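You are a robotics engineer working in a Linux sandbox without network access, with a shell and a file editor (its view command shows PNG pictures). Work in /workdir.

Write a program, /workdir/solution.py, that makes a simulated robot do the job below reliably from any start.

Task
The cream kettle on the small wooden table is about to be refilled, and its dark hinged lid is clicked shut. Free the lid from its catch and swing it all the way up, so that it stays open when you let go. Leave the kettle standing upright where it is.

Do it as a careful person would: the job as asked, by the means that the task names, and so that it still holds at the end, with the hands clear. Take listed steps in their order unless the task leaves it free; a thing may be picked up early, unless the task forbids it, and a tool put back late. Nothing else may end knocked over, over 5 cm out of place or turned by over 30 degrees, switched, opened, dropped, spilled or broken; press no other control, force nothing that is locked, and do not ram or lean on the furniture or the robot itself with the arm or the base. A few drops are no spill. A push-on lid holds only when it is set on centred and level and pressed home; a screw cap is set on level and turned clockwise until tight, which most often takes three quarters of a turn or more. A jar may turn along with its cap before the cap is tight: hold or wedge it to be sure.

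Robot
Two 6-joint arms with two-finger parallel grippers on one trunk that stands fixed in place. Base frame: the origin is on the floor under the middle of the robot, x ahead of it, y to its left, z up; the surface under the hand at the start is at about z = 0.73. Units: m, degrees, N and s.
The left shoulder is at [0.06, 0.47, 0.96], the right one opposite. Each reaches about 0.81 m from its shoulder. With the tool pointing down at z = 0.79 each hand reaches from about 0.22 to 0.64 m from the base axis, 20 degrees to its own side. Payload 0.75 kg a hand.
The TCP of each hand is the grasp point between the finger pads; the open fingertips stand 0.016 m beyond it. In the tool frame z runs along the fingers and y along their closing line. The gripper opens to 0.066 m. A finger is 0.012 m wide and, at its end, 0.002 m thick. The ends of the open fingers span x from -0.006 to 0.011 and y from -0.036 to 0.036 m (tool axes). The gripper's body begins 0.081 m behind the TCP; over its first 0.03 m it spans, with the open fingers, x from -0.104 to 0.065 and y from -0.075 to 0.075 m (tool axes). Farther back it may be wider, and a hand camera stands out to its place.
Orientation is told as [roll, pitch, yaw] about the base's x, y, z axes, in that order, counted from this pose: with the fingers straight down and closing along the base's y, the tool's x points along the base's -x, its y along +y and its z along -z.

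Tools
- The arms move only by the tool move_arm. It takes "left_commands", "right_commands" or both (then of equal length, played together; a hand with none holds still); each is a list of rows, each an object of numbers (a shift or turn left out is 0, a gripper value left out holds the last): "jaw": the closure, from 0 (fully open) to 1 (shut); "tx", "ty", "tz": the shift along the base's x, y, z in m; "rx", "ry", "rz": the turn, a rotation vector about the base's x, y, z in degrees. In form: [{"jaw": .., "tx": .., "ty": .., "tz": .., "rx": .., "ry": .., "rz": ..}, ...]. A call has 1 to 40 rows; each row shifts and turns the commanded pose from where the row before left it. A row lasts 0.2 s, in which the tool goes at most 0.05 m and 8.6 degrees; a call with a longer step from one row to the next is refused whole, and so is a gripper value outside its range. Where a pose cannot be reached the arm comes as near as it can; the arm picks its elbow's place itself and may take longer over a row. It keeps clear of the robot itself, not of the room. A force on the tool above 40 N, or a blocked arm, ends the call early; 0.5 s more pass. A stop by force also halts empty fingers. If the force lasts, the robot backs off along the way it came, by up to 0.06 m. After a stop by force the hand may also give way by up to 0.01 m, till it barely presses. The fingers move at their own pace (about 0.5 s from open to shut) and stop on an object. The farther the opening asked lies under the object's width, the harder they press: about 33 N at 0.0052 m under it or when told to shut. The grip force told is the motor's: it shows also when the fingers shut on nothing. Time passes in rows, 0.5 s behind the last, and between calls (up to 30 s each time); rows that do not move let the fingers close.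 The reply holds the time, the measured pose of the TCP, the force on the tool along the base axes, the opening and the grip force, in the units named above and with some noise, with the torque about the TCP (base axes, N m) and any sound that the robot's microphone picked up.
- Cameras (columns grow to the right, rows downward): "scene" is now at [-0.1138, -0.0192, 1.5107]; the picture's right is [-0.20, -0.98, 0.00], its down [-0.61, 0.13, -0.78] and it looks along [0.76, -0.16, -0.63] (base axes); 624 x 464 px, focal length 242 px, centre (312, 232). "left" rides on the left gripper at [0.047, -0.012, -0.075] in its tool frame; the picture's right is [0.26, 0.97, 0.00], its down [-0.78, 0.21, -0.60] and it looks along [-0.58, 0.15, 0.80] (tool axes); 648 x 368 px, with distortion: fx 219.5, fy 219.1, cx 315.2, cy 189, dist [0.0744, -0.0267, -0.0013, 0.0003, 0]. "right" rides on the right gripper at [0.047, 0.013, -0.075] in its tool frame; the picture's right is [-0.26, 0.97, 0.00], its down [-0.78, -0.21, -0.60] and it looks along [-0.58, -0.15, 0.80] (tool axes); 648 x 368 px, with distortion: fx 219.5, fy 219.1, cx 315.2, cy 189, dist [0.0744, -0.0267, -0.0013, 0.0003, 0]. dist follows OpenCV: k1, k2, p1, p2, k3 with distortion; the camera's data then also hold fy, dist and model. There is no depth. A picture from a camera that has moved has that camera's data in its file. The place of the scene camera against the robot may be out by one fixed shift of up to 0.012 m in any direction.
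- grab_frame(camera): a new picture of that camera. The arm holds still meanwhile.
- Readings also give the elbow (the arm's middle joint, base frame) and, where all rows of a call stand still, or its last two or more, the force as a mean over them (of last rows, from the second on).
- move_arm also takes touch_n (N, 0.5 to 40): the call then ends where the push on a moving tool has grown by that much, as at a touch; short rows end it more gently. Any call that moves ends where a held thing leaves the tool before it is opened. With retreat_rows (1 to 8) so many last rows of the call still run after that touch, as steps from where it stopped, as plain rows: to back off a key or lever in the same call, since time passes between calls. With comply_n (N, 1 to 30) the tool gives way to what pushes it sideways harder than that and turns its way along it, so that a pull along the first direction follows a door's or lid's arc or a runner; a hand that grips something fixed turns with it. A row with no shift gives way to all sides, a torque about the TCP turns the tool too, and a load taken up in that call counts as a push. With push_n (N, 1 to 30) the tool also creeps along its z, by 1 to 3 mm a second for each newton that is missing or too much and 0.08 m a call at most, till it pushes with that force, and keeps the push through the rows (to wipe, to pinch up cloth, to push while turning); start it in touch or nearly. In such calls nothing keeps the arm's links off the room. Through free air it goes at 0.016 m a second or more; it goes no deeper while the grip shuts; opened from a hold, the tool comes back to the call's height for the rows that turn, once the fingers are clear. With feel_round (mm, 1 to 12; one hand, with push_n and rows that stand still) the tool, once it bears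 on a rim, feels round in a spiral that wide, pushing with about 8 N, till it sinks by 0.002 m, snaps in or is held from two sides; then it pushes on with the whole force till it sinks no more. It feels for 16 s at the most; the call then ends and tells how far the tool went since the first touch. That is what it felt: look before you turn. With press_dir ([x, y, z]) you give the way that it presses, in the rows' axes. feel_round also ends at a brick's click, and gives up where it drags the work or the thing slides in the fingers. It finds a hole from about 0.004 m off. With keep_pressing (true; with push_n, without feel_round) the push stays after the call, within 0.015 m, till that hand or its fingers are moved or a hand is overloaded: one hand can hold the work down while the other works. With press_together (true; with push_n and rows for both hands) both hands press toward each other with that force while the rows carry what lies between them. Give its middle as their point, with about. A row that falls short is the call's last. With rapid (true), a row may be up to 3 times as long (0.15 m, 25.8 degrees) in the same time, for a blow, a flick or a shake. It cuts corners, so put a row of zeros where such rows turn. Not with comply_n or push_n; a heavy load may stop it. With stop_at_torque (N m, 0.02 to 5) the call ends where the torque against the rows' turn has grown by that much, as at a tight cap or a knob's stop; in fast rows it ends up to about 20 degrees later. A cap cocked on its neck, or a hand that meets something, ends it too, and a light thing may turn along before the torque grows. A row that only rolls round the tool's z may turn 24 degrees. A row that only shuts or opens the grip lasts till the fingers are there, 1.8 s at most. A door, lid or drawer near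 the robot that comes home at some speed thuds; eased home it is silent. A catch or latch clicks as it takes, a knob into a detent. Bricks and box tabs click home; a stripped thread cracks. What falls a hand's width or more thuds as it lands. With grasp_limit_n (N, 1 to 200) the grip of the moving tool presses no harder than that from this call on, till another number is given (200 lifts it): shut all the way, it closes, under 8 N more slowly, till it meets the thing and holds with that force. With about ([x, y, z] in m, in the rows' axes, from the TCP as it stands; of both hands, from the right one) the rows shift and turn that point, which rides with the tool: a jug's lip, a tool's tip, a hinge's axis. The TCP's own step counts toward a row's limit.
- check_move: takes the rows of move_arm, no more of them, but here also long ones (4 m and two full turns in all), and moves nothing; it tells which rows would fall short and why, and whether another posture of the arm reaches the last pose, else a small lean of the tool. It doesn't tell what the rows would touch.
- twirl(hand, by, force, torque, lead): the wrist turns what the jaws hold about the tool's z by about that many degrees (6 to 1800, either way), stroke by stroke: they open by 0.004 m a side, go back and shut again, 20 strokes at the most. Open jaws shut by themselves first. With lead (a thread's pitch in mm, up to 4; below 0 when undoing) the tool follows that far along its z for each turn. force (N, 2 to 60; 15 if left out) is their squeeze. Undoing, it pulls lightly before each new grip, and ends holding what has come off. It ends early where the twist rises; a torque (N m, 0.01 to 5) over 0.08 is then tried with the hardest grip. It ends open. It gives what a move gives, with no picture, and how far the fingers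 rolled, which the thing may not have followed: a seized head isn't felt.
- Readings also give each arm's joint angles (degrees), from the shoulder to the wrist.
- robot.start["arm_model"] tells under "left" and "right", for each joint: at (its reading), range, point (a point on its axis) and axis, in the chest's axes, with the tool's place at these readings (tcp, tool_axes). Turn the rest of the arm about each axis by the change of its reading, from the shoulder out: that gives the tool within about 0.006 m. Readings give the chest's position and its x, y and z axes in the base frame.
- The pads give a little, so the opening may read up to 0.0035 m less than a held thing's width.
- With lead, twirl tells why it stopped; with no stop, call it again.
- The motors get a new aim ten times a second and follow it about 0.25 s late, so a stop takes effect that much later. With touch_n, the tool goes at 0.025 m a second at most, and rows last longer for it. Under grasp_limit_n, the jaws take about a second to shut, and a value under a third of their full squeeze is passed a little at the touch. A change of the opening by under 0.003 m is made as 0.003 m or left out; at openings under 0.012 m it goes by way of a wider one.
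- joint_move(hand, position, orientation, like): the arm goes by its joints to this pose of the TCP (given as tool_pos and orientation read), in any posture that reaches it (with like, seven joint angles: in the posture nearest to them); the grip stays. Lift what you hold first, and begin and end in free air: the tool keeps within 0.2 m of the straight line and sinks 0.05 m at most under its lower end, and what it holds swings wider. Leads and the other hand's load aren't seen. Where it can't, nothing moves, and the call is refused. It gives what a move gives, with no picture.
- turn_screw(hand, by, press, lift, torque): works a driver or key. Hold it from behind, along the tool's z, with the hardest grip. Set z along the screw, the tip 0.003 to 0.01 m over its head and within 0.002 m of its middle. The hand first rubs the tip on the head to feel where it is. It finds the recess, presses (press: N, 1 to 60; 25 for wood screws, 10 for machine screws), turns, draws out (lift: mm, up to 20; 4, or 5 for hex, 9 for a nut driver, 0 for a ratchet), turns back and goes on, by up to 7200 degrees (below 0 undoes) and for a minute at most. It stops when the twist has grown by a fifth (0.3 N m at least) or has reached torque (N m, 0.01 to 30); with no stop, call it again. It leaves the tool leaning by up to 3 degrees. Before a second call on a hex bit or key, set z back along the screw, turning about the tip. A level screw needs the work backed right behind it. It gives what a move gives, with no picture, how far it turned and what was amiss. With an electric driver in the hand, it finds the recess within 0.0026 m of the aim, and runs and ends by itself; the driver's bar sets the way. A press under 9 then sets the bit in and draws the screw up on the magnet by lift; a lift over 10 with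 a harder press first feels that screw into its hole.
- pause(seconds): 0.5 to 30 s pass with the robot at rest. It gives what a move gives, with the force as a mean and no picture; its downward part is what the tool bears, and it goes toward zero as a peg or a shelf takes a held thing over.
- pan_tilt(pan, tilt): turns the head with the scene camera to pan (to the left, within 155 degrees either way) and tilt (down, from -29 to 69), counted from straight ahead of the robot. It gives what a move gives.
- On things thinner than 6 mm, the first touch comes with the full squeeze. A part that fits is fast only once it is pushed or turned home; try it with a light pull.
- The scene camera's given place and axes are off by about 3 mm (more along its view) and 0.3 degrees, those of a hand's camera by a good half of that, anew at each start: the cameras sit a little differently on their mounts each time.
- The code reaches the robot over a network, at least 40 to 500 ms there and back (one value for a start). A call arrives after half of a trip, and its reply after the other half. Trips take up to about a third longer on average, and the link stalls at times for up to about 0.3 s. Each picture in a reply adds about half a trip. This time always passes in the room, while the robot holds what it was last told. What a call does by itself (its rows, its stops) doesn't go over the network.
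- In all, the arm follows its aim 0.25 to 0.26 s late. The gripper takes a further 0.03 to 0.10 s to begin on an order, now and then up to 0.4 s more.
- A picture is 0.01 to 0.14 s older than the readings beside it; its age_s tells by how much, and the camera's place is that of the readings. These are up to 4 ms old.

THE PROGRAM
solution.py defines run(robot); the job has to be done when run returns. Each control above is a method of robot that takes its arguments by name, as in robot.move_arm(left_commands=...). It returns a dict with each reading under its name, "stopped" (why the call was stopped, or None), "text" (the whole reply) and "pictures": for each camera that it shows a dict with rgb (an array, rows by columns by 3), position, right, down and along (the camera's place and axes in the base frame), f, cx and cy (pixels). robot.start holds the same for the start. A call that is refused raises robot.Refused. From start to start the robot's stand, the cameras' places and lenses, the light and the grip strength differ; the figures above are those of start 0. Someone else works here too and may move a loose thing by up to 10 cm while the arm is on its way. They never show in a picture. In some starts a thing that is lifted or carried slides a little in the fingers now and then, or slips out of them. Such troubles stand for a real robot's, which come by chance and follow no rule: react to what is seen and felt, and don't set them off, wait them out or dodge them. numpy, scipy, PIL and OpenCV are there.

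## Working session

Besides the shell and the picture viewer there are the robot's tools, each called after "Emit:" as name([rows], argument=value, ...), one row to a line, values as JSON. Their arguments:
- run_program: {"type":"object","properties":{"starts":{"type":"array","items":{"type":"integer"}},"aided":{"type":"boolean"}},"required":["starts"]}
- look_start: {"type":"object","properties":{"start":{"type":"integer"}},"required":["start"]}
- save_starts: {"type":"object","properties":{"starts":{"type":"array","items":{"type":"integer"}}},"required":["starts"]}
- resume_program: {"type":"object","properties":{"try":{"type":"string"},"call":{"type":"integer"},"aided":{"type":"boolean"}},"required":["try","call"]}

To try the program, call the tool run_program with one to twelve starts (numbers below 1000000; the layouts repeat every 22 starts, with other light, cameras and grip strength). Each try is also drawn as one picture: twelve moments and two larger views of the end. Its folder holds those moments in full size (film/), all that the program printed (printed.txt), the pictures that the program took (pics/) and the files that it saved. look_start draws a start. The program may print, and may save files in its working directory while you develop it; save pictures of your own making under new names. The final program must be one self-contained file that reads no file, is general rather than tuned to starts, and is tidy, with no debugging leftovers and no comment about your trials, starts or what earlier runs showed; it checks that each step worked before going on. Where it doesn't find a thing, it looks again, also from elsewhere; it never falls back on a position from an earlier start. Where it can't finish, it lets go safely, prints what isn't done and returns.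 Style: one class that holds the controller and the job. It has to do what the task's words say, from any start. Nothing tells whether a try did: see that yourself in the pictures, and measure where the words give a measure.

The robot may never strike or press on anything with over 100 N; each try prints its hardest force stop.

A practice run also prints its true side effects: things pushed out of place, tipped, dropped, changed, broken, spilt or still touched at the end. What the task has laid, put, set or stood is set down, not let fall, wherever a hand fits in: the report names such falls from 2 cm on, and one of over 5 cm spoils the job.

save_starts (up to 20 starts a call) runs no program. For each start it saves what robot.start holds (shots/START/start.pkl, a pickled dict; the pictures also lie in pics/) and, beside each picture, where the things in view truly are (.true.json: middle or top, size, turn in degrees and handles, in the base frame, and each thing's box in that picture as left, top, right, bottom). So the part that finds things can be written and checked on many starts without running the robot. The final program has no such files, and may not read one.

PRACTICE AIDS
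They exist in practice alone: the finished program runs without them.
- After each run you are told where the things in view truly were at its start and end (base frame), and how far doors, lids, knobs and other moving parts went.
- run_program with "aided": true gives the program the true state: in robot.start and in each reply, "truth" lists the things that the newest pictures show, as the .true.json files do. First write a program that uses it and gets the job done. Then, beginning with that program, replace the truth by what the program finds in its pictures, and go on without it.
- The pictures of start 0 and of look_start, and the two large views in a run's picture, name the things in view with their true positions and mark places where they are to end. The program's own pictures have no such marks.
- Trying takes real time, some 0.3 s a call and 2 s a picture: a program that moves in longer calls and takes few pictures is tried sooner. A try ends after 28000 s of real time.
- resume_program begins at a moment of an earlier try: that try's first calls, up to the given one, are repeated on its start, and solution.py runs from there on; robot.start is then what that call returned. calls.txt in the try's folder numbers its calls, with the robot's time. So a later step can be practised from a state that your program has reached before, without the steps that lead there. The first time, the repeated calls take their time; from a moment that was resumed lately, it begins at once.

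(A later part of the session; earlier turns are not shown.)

View /workdir/dev/m_scene.png

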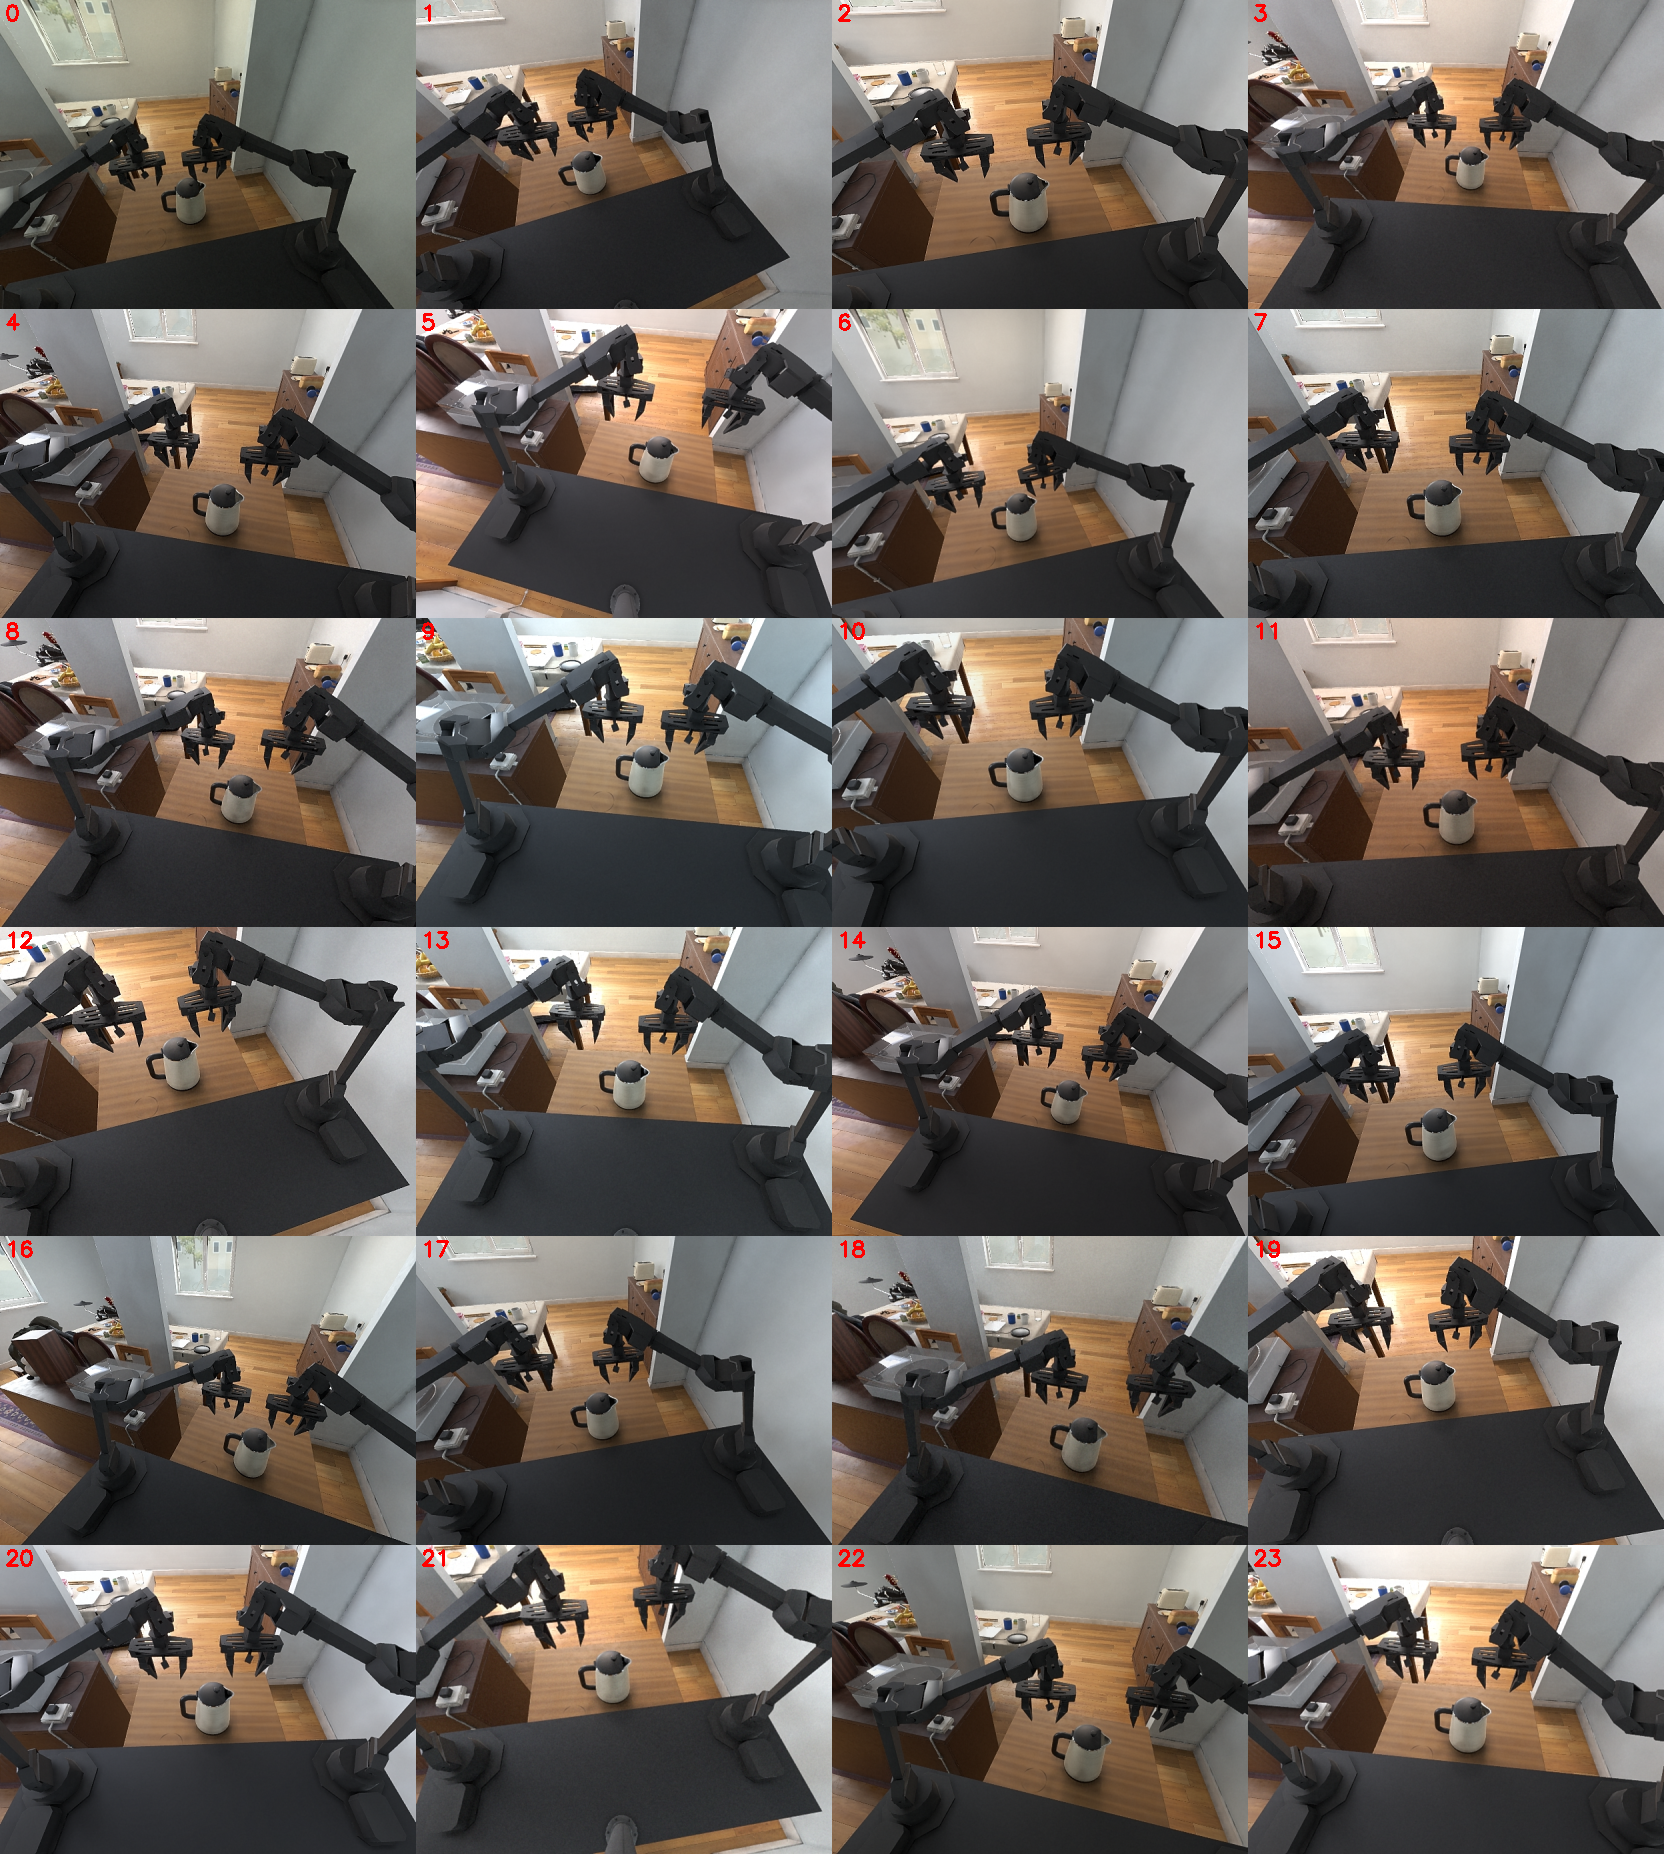

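View /workdir/dev/m_right.png

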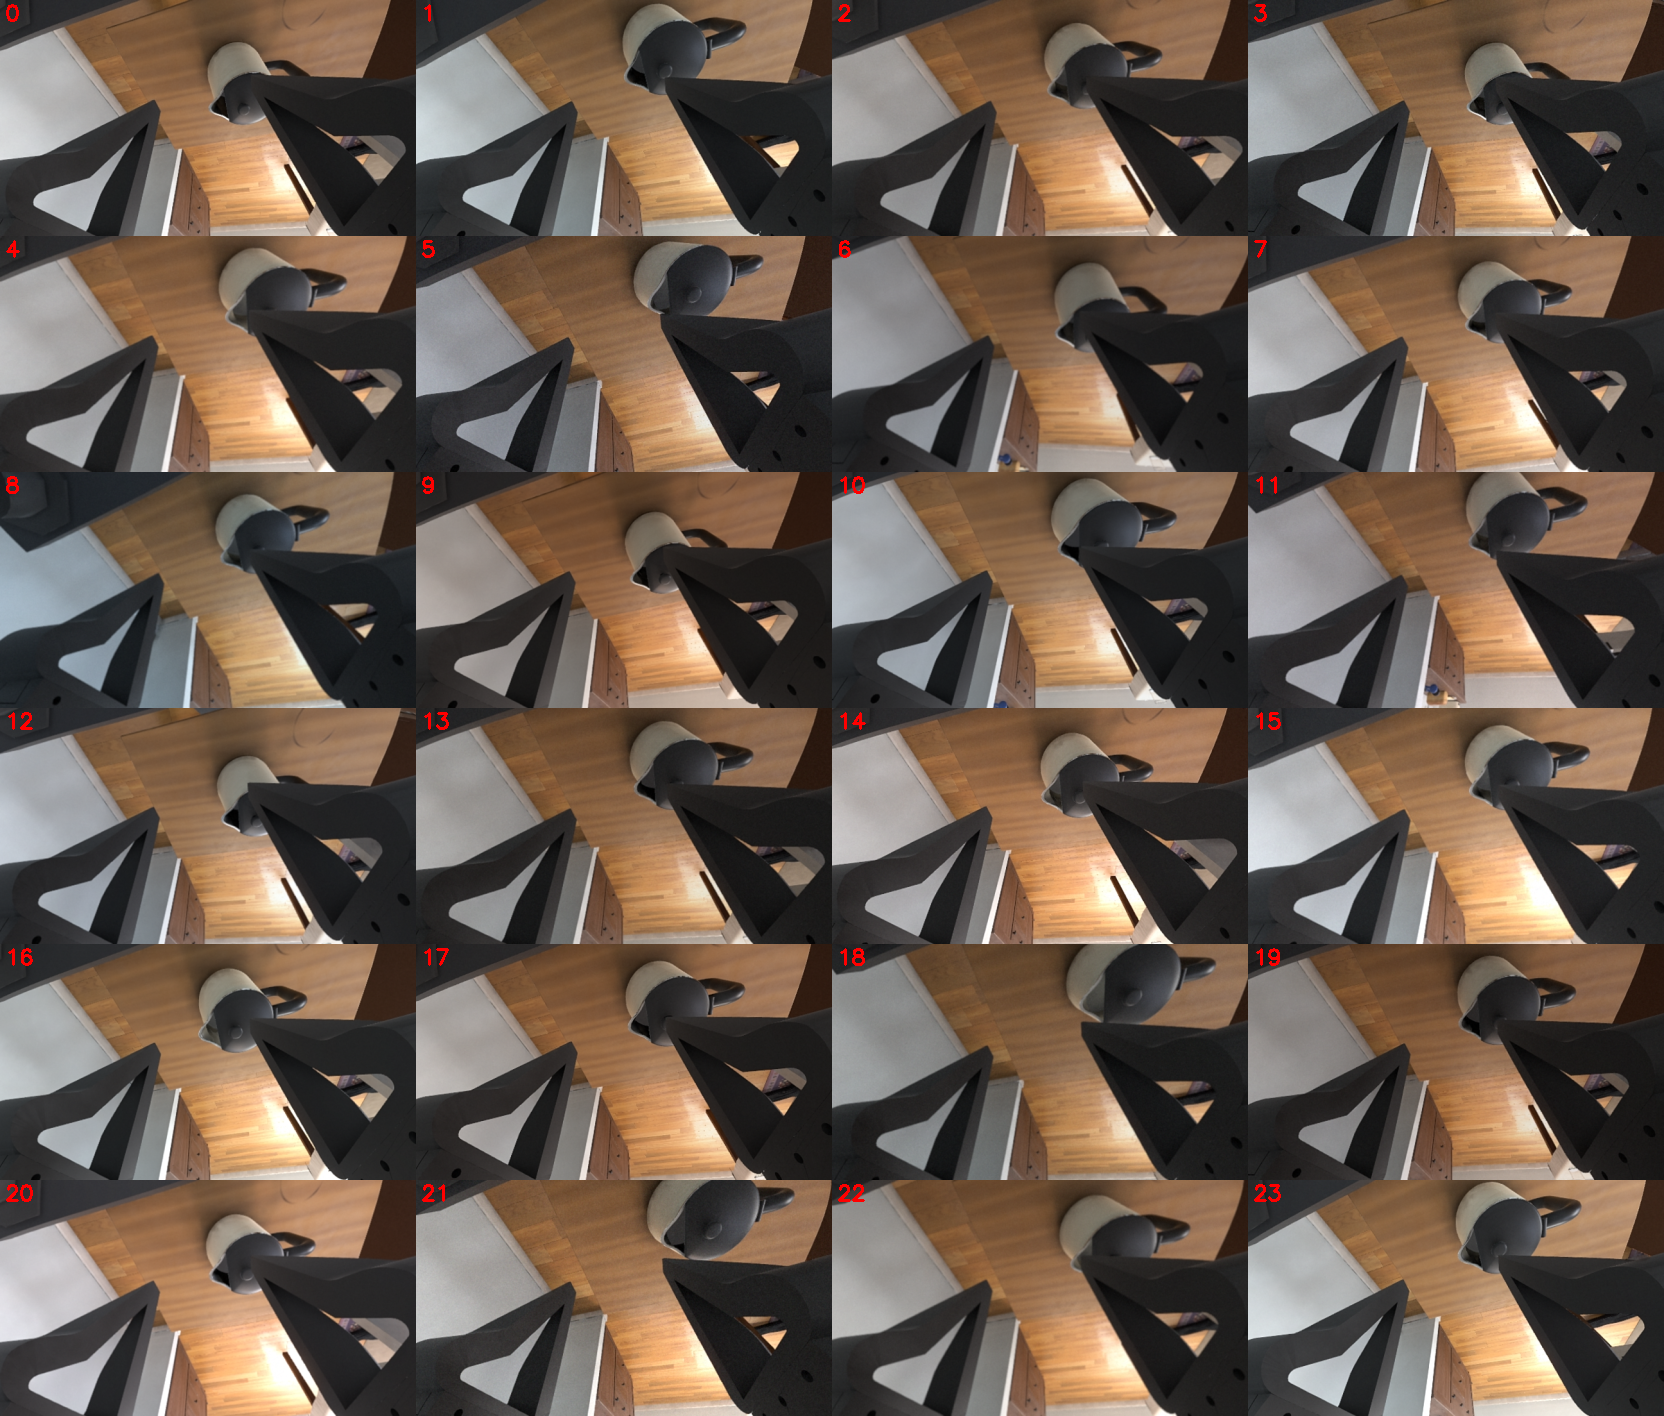

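```bash
cd /workdir; cat > dev/kin.py <<'E'
import numpy as np,pickle
from scipy.spatial.transform import Rotation as Rot
from scipy.optimize import least_squares
st=pickle.load(open('/workdir/shots/0/start.pkl','rb'))
AM=st['arm_model']; CH=np.array([0,0,0.96])
R0=np.diag([-1.,1,-1])
def ori(r): return Rot.from_euler('xyz',r,degrees=True).as_matrix()@R0
def rpy(R): return Rot.from_matrix(R@R0).as_euler('xyz',degrees=True)
def fk(h,q):
    m=AM[h]; R=np.eye(3); t=np.zeros(3); pts=[]
    for i in range(7):
        if i==2: continue
        a=np.array(m['axis'][i]); p=np.array(m['point'][i])
        pts.append(R@p+t+CH)
        Ri=Rot.from_rotvec(a/np.linalg.norm(a)*np.radians(q[i]-m['at'][i])).as_matrix()
        t=t+R@(p-Ri@p); R=R@Ri
    return R@np.array(m['tcp'])+t+CH, R@np.array(m['tool_axes']).T, pts
def ik(h,p,R,q0=None):
    m=AM[h]; idx=[0,1,3,4,5,6]
    q=np.array(m['at'] if q0 is None else q0,float)
    lo=np.array([m['range'][i][0] for i in idx]);hi=np.array([m['range'][i][1] for i in idx])
    def f(x):
        q[idx]=x; a,b,_=fk(h,q)
        return np.r_[(a-p)*1000,Rot.from_matrix(b@R.T).as_rotvec()*200]
    r=least_squares(f,np.clip(q[idx],lo+.1,hi-.1),bounds=(lo,hi))
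    q[idx]=r.x
    return q.copy(),np.linalg.norm(r.fun)
def rot(ax,d): return Rot.from_rotvec(np.array(ax,float)/np.linalg.norm(ax)*np.radians(d)).as_matrix()
if __name__=='__main__':
    np.set_printoptions(precision=1,suppress=True)
    for piv in ([.389,.027,.929],[.339,.077,.929]):
      for h,yaw in (('left',-90),('right',90)):
        for t0,t1 in ((0,82),(20,82),(30,60),(-30,0),(-45,-20)):
            q=None;out=[]
            for a in (0,20,41,60,82):
                p=np.array(piv)+rot([-1,0,0],a)@np.array([0,-.075,.033])
                R=rot([-1,0,0],t0+(t1-t0)*a/82)@ori([0,0,yaw])
                q,e=ik(h,p,R,q);out.append(round(e,1))
                if a==0:qs=q
            print(piv,h,t0,t1,np.array(out),qs,q)
E
python3 dev/kin.py
```

```text
[0.389, 0.027, 0.929] left 0 82 [29.  0.  0.  0.  0.] [ 57.6  60.1   0.   11.2  -0.  103.  -32.5] [  34.1   20.5    0.   107.4  105.7   58.4 -130. ]
[0.389, 0.027, 0.929] left 20 82 [0. 0. 0. 0. 0.] [ 53.8  46.4   0.   38.6  11.8  78.9 -36.9] [  34.1   20.5    0.   107.4  105.7   58.4 -130. ]
[0.389, 0.027, 0.929] left 30 60 [0. 0. 0. 0. 0.] [ 51.8  38.4   0.   56.   20.3  62.8 -43.9] [ 37.   15.8   0.   98.7  70.9  47.  -96.8]
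[0.389, 0.027, 0.929] left -30 0 [88.7 70.4 46.  20.1  0. ] [ 62.8  62.3   0.   11.2 -18.  115.3 -36.4] [ 52.   40.4   0.   38.5  -0.  101.1 -38.1]
[0.389, 0.027, 0.929] left -45 -20 [115.6  99.7  77.5  53.4  22.5] [ 65.4  64.4   0.   11.2 -29.3 121.5 -42.1] [ 56.3  56.3   0.   11.2 -14.1 124.5 -41. ]
[0.389, 0.027, 0.929] right 0 82 [  0.   26.5  81.  127.6 166.4] [ 52.1  39.    0.   49.8  -0.   91.2 -38. ] [ 71.4  70.    0.   15.4 -80.5 126.  -82.3]
[0.389, 0.027, 0.929] right 20 82 [ 11.   51.8  96.6 134.3 166.4] [ 56.2  60.6   0.   11.2 -13.3 122.3 -39.8] [ 71.4  70.    0.   15.4 -80.5 126.  -82.3]
[0.389, 0.027, 0.929] right 30 60 [ 27.8  55.4  87.4 116.4 147.6] [ 58.1  62.    0.   11.3 -20.5 126.  -42.1] [ 68.5  63.    0.   13.9 -47.4 126.  -55.2]
[0.389, 0.027, 0.929] right -30 0 [ 0.   0.   0.   8.6 41.3] [ 44.4  22.7   0.   82.4  25.6  55.7 -56.7] [ 57.6  56.    0.   11.2  -0.  104.5 -32.4]
[0.389, 0.027, 0.929] right -45 -20 [0. 0. 0. 0. 0.] [ 40.5  19.7   0.   93.7  49.   45.4 -78.6] [ 53.9  55.9   0.   11.2  11.7  96.4 -33.2]
[0.339, 0.077, 0.929] left 0 82 [0. 0. 0. 0. 0.] [ 59.2  42.2   0.   44.1  -0.   93.8 -30.8] [  31.8   10.4    0.   123.7  107.3   61.8 -136.2]
[0.339, 0.077, 0.929] left 20 82 [0. 0. 0. 0. 0.] [ 55.1  27.5   0.   71.8  12.5  64.6 -38.7] [  31.8   10.4    0.   123.7  107.3   61.8 -136.2]
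[0.339, 0.077, 0.929] left 30 60 [0. 0. 0. 0. 0.] [ 52.8  23.    0.   82.   22.3  52.5 -47.4] [  35.3    4.1    0.   115.3   74.9   47.  -103.7]
[0.339, 0.077, 0.929] left -30 0 [39.9 22.1  0.   0.   0. ] [ 64.3  62.    0.   11.2 -17.3 125.8 -34.7] [ 53.   21.3   0.   70.7  -0.   88.1 -37. ]
[0.339, 0.077, 0.929] left -45 -20 [67.6 52.3 30.8  7.4  0. ] [ 66.6  60.1   0.   20.2 -26.4 126.  -37.6] [ 57.6  35.1   0.   50.2 -11.4 111.4 -35.1]
[0.339, 0.077, 0.929] right 0 82 [  0.   39.9  99.2 150.4 194.3] [ 59.4  43.4   0.   41.9  -0.   94.7 -30.6] [ 77.   70.    0.   15.2 -78.9 126.  -80.1]
[0.339, 0.077, 0.929] right 20 82 [ 23.9  68.  116.7 158.3 194.3] [ 62.8  60.7   0.   11.2 -11.1 121.1 -32.3] [ 77.   70.    0.   15.2 -78.9 126.  -80.1]
[0.339, 0.077, 0.929] right 30 60 [ 42.6  72.  106.2 137.5 171.2] [ 64.4  62.    0.   11.2 -17.2 125.3 -34.4] [ 73.5  62.7   0.   13.3 -42.  126.  -48.1]
[0.339, 0.077, 0.929] right -30 0 [ 0.   0.   0.  18.9 54. ] [ 53.1  23.6   0.   81.   22.1  52.7 -46.9] [ 63.9  56.5   0.   11.2  -0.  101.5 -26.2]
[0.339, 0.077, 0.929] right -45 -20 [0.  0.  0.  0.  9.9] [ 49.9  19.7   0.   93.7  46.3  39.1 -70. ] [ 60.9  56.4   0.   11.2   9.6  92.7 -26.9]
```

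```bash
cd /workdir; cat > dev/base.py <<'E'
import pickle
import numpy as np
from scipy.spatial.transform import Rotation as Rot
R0=np.diag([-1.,1,-1])
def ori(r): return Rot.from_euler('xyz',r,degrees=True).as_matrix()@R0
def rpy(R): return Rot.from_matrix(R@R0).as_euler('xyz',degrees=True)
def rot(ax,d): return Rot.from_rotvec(np.array(ax,float)/np.linalg.norm(ax)*np.radians(d)).as_matrix()
np.set_printoptions(precision=4,suppress=True,linewidth=200)
class B:
    def __init__(s,robot):
        s.r=robot; s.last=robot.start; s.log=[]; s.n=0
        s.cmd={h:s.pose(h) for h in('left','right')}
    def pose(s,h): return np.array(s.last[h+'_tool_pos']),ori(s.last[h+'_orientation'])
    def rows(s,h,poses,jaw=None,step=0.03,ang=6):
        p,R=s.cmd[h]; out=[]
        for q,Q in poses:
            d=np.array(q)-p; w=Rot.from_matrix(Q@R.T).as_rotvec(degrees=True)
            n=int(max(1,np.ceil(np.linalg.norm(d)/step),np.ceil(np.linalg.norm(w)/ang)))
            for i in range(n):
                r=dict(zip(('tx','ty','tz','rx','ry','rz'),map(float,np.r_[d,w]/n)))
                if jaw is not None: r['jaw']=jaw
                out.append(r)
            p,R=np.array(q),Q
        s.cmd[h]=(p,R)
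        return out
    def go(s,h,p,R,jaw=None,step=0.03,ang=6,still=0,**kw):
        return s.path(h,[(p,R)],jaw,step,ang,still,**kw)
    def path(s,h,poses,jaw=None,step=0.03,ang=6,still=0,**kw):
        rows=s.rows(h,poses,jaw,step,ang)+[{'tx':0.0}]*still
        for i in range(0,len(rows),40):
            s.last=s.r.move_arm(**{h+'_commands':rows[i:i+40]},**kw)
            s.show(h)
            if s.last['stopped']: s.cmd[h]=s.pose(h); break
        return s.last
    def show(s,h):
        L=s.last;p,R=s.pose(h)
        print(h,'t',L['time'],'pos',p,'err',(p-s.cmd[h][0])*1000,'rerr',Rot.from_matrix(R@s.cmd[h][1].T).as_rotvec(degrees=True).round(1),'F',L[h+'_force'],'T',L[h+'_wrist_torque'],'w',L[h+'_grip_width'],L[h+'_grasp_force'],'q',L[h+'_joint angles'],'stop',L['stopped'],'pics',list(L.get('pictures',{})), {k:v for k,v in L.items() if 'sound' in k or 'hear' in k})
    def snap(s,cam,tag=''):
        r=s.r.grab_frame(camera=cam)
        d={k:v for k,v in r.items()}
        for k,v in s.last.items():
            if k not in d and k not in('pictures',): d[k]=v
        pickle.dump(d,open(f'snap_{s.n:02d}_{cam}{tag}.pkl','wb')); s.n+=1
        return r
    def thing(s,name,src=None):
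        for t in (src or s.last).get('truth',[]):
            if t['name']==name: return t
def look(cam_p,target,hand,up):
    """tool pose with the camera at cam_p and the tool's z such that the camera's axis meets target"""
    al=np.array([-0.58,0.15 if hand=='left' else -0.15,0.80]);al/=np.linalg.norm(al)
    c=np.array([0.047,-0.012 if hand=='left' else 0.013,-0.075])
E
cat dev/base.py > solution.py; cat >> solution.py <<'E'
def run(robot):
    b=B(robot)
    print(robot.start['truth'])
    lid=b.thing('kettle lid'); k=np.array(lid['handles'][0])
    r=b.go('right',[0.3,-0.28,1.12],ori([0,0,30]))
    print(r['text']); print(r.keys())
    r=b.snap('scene'); print(r['text'],r.keys())
    for tilt,d in ((25,.12),(25,.07),(25,.035),(50,.1),(50,.05),(70,.17)):
        R=rot([-1,0,0],tilt)@ori([0,0,-90])
        b.go('left',k-R[:,2]*d,R,still=2); b.snap('left')
    R=rot([-1,0,0],25)@ori([0,0,-90])
    b.go('left',k-R[:,2]*.12,R)
    b.go('left',[0.3,0.28,1.12],ori([0,0,-30]))
    for tilt,d,yaw in ((-20,.1,90),(-20,.05,90),(-50,.08,90),(-70,.1,90),(-20,.1,30)):
        R=rot([-1,0,0],tilt)@ori([0,0,yaw])
        b.go('right',k-R[:,2]*d,R,still=2); b.snap('right')
E
```

```text
(no output)
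```

Emit:
run_program(starts=[0], aided=true)

```text
start 0: the program ran to its end; ended at 34 s after 26 calls; force stops 0; side effects: none; picture: runs/003_start0/film.png
truly, at the start (base frame, m): kettle lid middle [0.389, -0.032, 0.929], turned to -0.0 degrees (shut 0.0, open 82.0); kettle middle [0.389, -0.004, 0.828], turned 90.0 degrees
truly, at the end (base frame, m): kettle lid middle [0.389, -0.032, 0.929], turned to -0.0 degrees (shut 0.0, open 82.0); kettle middle [0.389, -0.004, 0.828], turned 90.0 degrees
truly, parts that move: kettle lid turns from 0 (shut) to 82 (open) degrees: -0 at the start, -0 to -0 on the way, -0 at the end; kettle switch turns from 0 (shut) to 14 (open) degrees: -0 at the start, -0 to -0 on the way, -0 at the end
 rerr [-0.2  1.4 -0.3] F [3.9, -4.6, 7.5] T [0.22, 0.26, -0.04] w 0.066 0.1 q [50.3, 35.7, 0.0, 48.4, 17.4, 77.5, -40.8] stop None pics [] {}
left t 9.6 pos [ 0.3883 -0.0312  0.9873] err [-0.7     2.0084  3.5792] rerr [-0.3  1.5 -0.3] F [3.2, -3.0, 7.2] T [0.26, 0.26, -0.08] w 0.066 0.0 q [51.3, 38.6, 0.0, 49.4, 17.4, 73.5, -41.0] stop None pics [] {}
left t 11.9 pos [0.3869 0.0289 0.9998] err [ -2.1      0.2956 -16.4788] rerr [ 1.4  2.7 -1. ] F [16.2, -14.8, -0.2] T [0.17, 0.19, -0.28] w 0.066 0.1 q [41.0, 20.0, 0.0, 87.3, 50.2, 50.7, -74.4] stop None pics [] {}
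left t 13.5 pos [ 0.3847 -0.0041  0.9848] err [-4.3     5.5978  0.6606] rerr [ 0.6  1.2 -0.8] F [-12.8, 13.9, -0.3] T [0.19, 0.1, -0.27] w 0.066 0.1 q [44.4, 24.0, 0.0, 84.4, 50.9, 46.2, -74.3] stop None pics [] {}
left t 15.7 pos [0.3887 0.1124 0.9996] err [ -0.3      0.6523 -10.5434] rerr [ 0.9  2.2 -0.9] F [14.7, -9.9, -3.9] T [0.28, -0.17, 0.26] w 0.066 0.1 q [27.1, 13.3, 0.0, 110.7, 85.1, 57.9, -115.4] stop None pics [] {}
left t 18.1 pos [0.3882 0.005  1.0591] err [-0.8     2.2858 -1.6569] rerr [-0.   1.7 -0.5] F [-17.8, 20.2, -11.6] T [-0.2, -0.06, 0.0] w 0.066 0.1 q [48.7, 32.8, 0.0, 45.7, 17.7, 83.7, -40.6] stop None pics [] {}
left t 20.9 pos [0.302  0.2738 1.1192] err [ 2.  -6.2 -0.8] rerr [-0.6  1.1 -0.7] F [10.5, -9.9, 8.6] T [-0.28, -0.18, -0.04] w 0.066 0.1 q [38.2, -7.9, 0.0, 87.5, 1.2, 100.8, 7.8] stop None pics [] {}
right t 24.1 pos [ 0.3894 -0.0848  1.0483] err [ 0.4    -2.598   2.3307] rerr [-0.5  1.7  0. ] F [-15.8, -15.4, -8.7] T [-0.02, -0.15, -0.1] w 0.066 0.0 q [43.5, 20.9, 0.0, 65.8, 15.4, 81.1, -47.0] stop None pics [] {}
right t 25.7 pos [ 0.3907 -0.0683  1.0054] err [ 1.7    -3.199   6.4154] rerr [0.  1.2 0.2] F [3.9, 1.9, 6.7] T [-0.38, 0.24, 0.13] w 0.066 0.0 q [44.9, 23.3, 0.0, 70.3, 15.5, 73.5, -47.9] stop None pics [] {}
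right t 28.1 pos [ 0.3884 -0.1091  0.9931] err [ -0.6      0.1836 -10.323 ] rerr [-0.9  2.5  1.1] F [16.1, 11.1, 0.5] T [-0.14, 0.27, 0.35] w 0.066 0.2 q [32.0, 12.1, 0.0, 100.9, 55.3, 53.9, -87.1] stop None pics [] {}
right t 30.1 pos [ 0.3869 -0.1433  0.9926] err [-2.1    -1.3307  6.398 ] rerr [-0.   0.1  1.1] F [2.0, 3.2, 5.9] T [-0.33, -0.17, -0.27] w 0.066 0.1 q [22.8, 11.7, 0.0, 115.3, 85.8, 61.1, -122.0] stop None pics [] {}
right t 33.9 pos [ 0.388  -0.0867  1.0484] err [-1.     -4.498   2.4307] rerr [ 0.7  0.6 -0.1] F [-15.7, -16.3, -9.4] T [0.32, -0.23, -0.09] w 0.066 0.1 q [43.5, 19.1, 0.0, 68.8, 15.5, 78.3, 12.4] stop None pics [] {}
```

```bash
cd /workdir; ls -R runs | head -80; cat runs/003_start0/printed.txt | head -70; cat runs/003_start0/calls.txt | cut -c1-200
```

```text
runs:
003_start0

runs/003_start0:
calls.txt
film
film.png
pics
printed.txt
snap_00_scene.pkl
snap_01_left.pkl
snap_02_left.pkl
snap_03_left.pkl
snap_04_left.pkl
snap_05_left.pkl
snap_06_left.pkl
snap_07_right.pkl
snap_08_right.pkl
snap_09_right.pkl
snap_10_right.pkl
snap_11_right.pkl
solution.py

runs/003_start0/film:
00_0s.png
01_2s.png
02_2s.png
03_8s.png
04_14s.png
05_14s.png
06_21s.png
07_21s.png
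08_28s.png
09_34s.png
10_34s.png
11_34s.png

runs/003_start0/pics:
000_left.json
000_left.png
000_right.json
000_right.png
000_scene.json
000_scene.png
002_scene.json
002_scene.png
004_left.json
004_left.png
007_left.json
007_left.png
009_left.json
009_left.png
011_left.json
011_left.png
014_left.json
014_left.png
016_left.json
016_left.png
021_right.json
021_right.png
023_right.json
023_right.png
026_right.json
026_right.png
028_right.json
028_right.png
031_right.json
031_right.png
[{'name': 'kettle lid', 'centre': [0.389, -0.032, 0.929], 'handles': [[0.389, -0.048, 0.952]], 'moves': 'turns', 'axis': [-1.0, 0.0, 0.0], 'pivot': [0.389, 0.027, 0.929], 'now': -0.0, 'shut_open': [0.0, 82.0]}, {'name': 'kettle', 'centre': [0.389, -0.004, 0.828], 'size': [0.219, 0.156, 0.196], 'yaw': 90.0, 'tilt': 0, 'foot_top_z': [0.73, 0.926], 'handles': [[0.389, 0.09, 0.843]]}]
right t 2.0 pos [ 0.3018 -0.2769  1.1209] err [1.8 3.1 0.9] rerr [ 0.1  1.2 -0.4] F [12.2, 10.3, 9.2] T [-0.07, -0.05, -0.06] w 0.066 0.0 q [38.1, -7.9, 0.0, 87.3, 0.9, 101.5, 8.5] stop None pics [] {}
time: 2.0
left_tool_pos: [0.2733, 0.0994, 1.1126]
left_orientation: [0.6, 0.1, 0.0]
left_force: [4.1, -7.5, 6.6]
left_wrist_torque: [0.23, 0.25, -0.02]
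left_grip_width: 0.066
left_grasp_force: 0.0
left_joint angles: [60.1, 16.1, 0.0, 58.2, -0.1, 106.2, 60.1]
left_elbow: [0.1301, 0.348, 1.2321]
right_tool_pos: [0.3018, -0.2769, 1.1209]
right_orientation: [0.7, 1.0, 29.6]
right_force: [12.2, 10.3, 9.2]
right_wrist_torque: [-0.07, -0.05, -0.06]
right_grip_width: 0.066
right_grasp_force: 0.0
right_joint angles: [38.1, -7.9, 0.0, 87.3, 0.9, 101.5, 8.5]
right_elbow: [0.074, -0.459, 1.265]
right joints allow a turn about the tool's z of: [160.0, -180.0]
chest position: [-0.0001, 0.0001, 0.9599]
chest axes: [[1.0, 0.0, 0.0], [0.0, 1.0, 0.0], [0.0, 0.0, 1.0]]
head pan, tilt: [-11.6, 38.8]
dict_keys(['stopped', 'text', 'time', 'left_tool_pos', 'left_orientation', 'left_force', 'left_wrist_torque', 'left_grip_width', 'left_grasp_force', 'left_joint angles', 'left_elbow', 'right_tool_pos', 'right_orientation', 'right_force', 'right_wrist_torque', 'right_grip_width', 'right_grasp_force', 'right_joint angles', 'right_elbow', "right joints allow a turn about the tool's z of", 'chest position', 'chest axes', 'head pan, tilt', 'truth', 'pictures'])
taken dict_keys(['stopped', 'text', 'taken', 'truth', 'pictures'])
left t 6.4 pos [0.3866 0.0036 1.0591] err [-2.4     0.8858 -1.6569] rerr [ 0.3  1.7 -0.4] F [-13.1, 13.3, -5.4] T [0.17, -0.03, 0.02] w 0.066 0.2 q [49.0, 33.2, 0.0, 44.9, 17.4, 84.3, -40.1] stop None pics [] {}
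left t 8.0 pos [ 0.3884 -0.0162  1.0193] err [-0.6     2.2167  3.8585] rerr [-0.2  1.4 -0.3] F [3.9, -4.6, 7.5] T [0.22, 0.26, -0.04] w 0.066 0.1 q [50.3, 35.7, 0.0, 48.4, 17.4, 77.5, -40.8] stop None pics [] {}
left t 9.6 pos [ 0.3883 -0.0312  0.9873] err [-0.7     2.0084  3.5792] rerr [-0.3  1.5 -0.3] F [3.2, -3.0, 7.2] T [0.26, 0.26, -0.08] w 0.066 0.0 q [51.3, 38.6, 0.0, 49.4, 17.4, 73.5, -41.0] stop None pics [] {}
left t 11.9 pos [0.3869 0.0289 0.9998] err [ -2.1      0.2956 -16.4788] rerr [ 1.4  2.7 -1. ] F [16.2, -14.8, -0.2] T [0.17, 0.19, -0.28] w 0.066 0.1 q [41.0, 20.0, 0.0, 87.3, 50.2, 50.7, -74.4] stop None pics [] {}
left t 13.5 pos [ 0.3847 -0.0041  0.9848] err [-4.3     5.5978  0.6606] rerr [ 0.6  1.2 -0.8] F [-12.8, 13.9, -0.3] T [0.19, 0.1, -0.27] w 0.066 0.1 q [44.4, 24.0, 0.0, 84.4, 50.9, 46.2, -74.3] stop None pics [] {}
left t 15.7 pos [0.3887 0.1124 0.9996] err [ -0.3      0.6523 -10.5434] rerr [ 0.9  2.2 -0.9] F [14.7, -9.9, -3.9] T [0.28, -0.17, 0.26] w 0.066 0.1 q [27.1, 13.3, 0.0, 110.7, 85.1, 57.9, -115.4] stop None pics [] {}
left t 18.1 pos [0.3882 0.005  1.0591] err [-0.8     2.2858 -1.6569] rerr [-0.   1.7 -0.5] F [-17.8, 20.2, -11.6] T [-0.2, -0.06, 0.0] w 0.066 0.1 q [48.7, 32.8, 0.0, 45.7, 17.7, 83.7, -40.6] stop None pics [] {}
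left t 20.9 pos [0.302  0.2738 1.1192] err [ 2.  -6.2 -0.8] rerr [-0.6  1.1 -0.7] F [10.5, -9.9, 8.6] T [-0.28, -0.18, -0.04] w 0.066 0.1 q [38.2, -7.9, 0.0, 87.5, 1.2, 100.8, 7.8] stop None pics [] {}
right t 24.1 pos [ 0.3894 -0.0848  1.0483] err [ 0.4    -2.598   2.3307] rerr [-0.5  1.7  0. ] F [-15.8, -15.4, -8.7] T [-0.02, -0.15, -0.1] w 0.066 0.0 q [43.5, 20.9, 0.0, 65.8, 15.4, 81.1, -47.0] stop None pics [] {}
right t 25.7 pos [ 0.3907 -0.0683  1.0054] err [ 1.7    -3.199   6.4154] rerr [0.  1.2 0.2] F [3.9, 1.9, 6.7] T [-0.38, 0.24, 0.13] w 0.066 0.0 q [44.9, 23.3, 0.0, 70.3, 15.5, 73.5, -47.9] stop None pics [] {}
right t 28.1 pos [ 0.3884 -0.1091  0.9931] err [ -0.6      0.1836 -10.323 ] rerr [-0.9  2.5  1.1] F [16.1, 11.1, 0.5] T [-0.14, 0.27, 0.35] w 0.066 0.2 q [32.0, 12.1, 0.0, 100.9, 55.3, 53.9, -87.1] stop None pics [] {}
right t 30.1 pos [ 0.3869 -0.1433  0.9926] err [-2.1    -1.3307  6.398 ] rerr [-0.   0.1  1.1] F [2.0, 3.2, 5.9] T [-0.33, -0.17, -0.27] w 0.066 0.1 q [22.8, 11.7, 0.0, 115.3, 85.8, 61.1, -122.0] stop None pics [] {}
right t 33.9 pos [ 0.388  -0.0867  1.0484] err [-1.     -4.498   2.4307] rerr [ 0.7  0.6 -0.1] F [-15.7, -16.3, -9.4] T [0.32, -0.23, -0.09] w 0.066 0.1 q [43.5, 19.1, 0.0, 68.8, 15.5, 78.3, 12.4] stop None pics [] {}
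1 2.0 s move_arm
2 2.1 s grab_frame
3 6.4 s move_arm
4 6.5 s grab_frame
5 8.0 s move_arm
6 8.1 s grab_frame
7 9.6 s move_arm
8 9.7 s grab_frame
9 11.9 s move_arm
10 12.0 s grab_frame
11 13.5 s move_arm
12 13.6 s grab_frame
13 15.7 s move_arm
14 15.8 s grab_frame
15 18.1 s move_arm
16 20.9 s move_arm
17 24.1 s move_arm
18 24.2 s grab_frame
19 25.7 s move_arm
20 25.8 s grab_frame
21 28.1 s move_arm
22 28.2 s grab_frame
23 30.1 s move_arm
24 30.2 s grab_frame
25 33.9 s move_arm
26 34.0 s grab_frame
```

View /workdir/runs/003_start0/film.png

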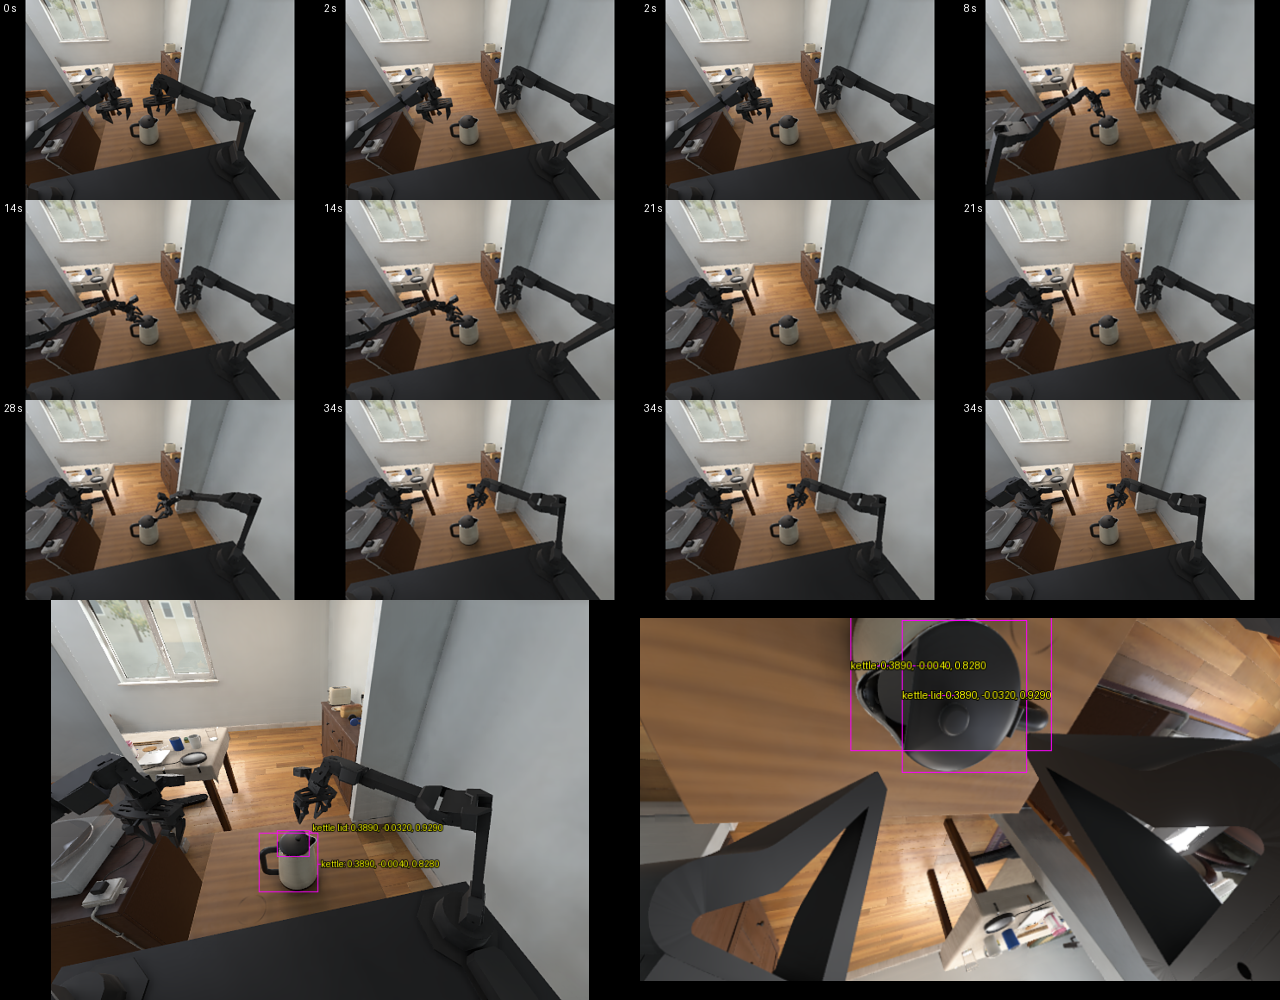

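```bash
cd /workdir; cat > dev/mont.py <<'E'
import sys,glob,cv2,numpy as np
def mont(fs,out,cols=3,gamma=0.7,scale=1.0):
    T=[]
    for f in fs:
        im=cv2.imread(f) if isinstance(f,str) else f
        im=(255*(im/255.)**gamma).astype(np.uint8)
        if scale!=1: im=cv2.resize(im,None,fx=scale,fy=scale,interpolation=cv2.INTER_CUBIC if scale>1 else cv2.INTER_AREA)
        if isinstance(f,str): cv2.putText(im,f.split('/')[-1][:-4],(5,18),0,0.6,(0,0,255),2)
        T.append(im)
    h=max(t.shape[0] for t in T);w=max(t.shape[1] for t in T)
    T=[np.pad(t,((0,h-t.shape[0]),(0,w-t.shape[1]),(0,0))) for t in T]
    while len(T)%cols:T.append(T[0]*0)
    cv2.imwrite(out,np.vstack([np.hstack(T[i:i+cols]) for i in range(0,len(T),cols)]))
if __name__=='__main__':
    mont(sys.argv[3:],sys.argv[1],int(sys.argv[2]))
E
python3 dev/mont.py dev/v.png 3 $(ls runs/003_start0/pics/0[0-3][1-9]_{left,right}.png)
```

```text
(no output)
```

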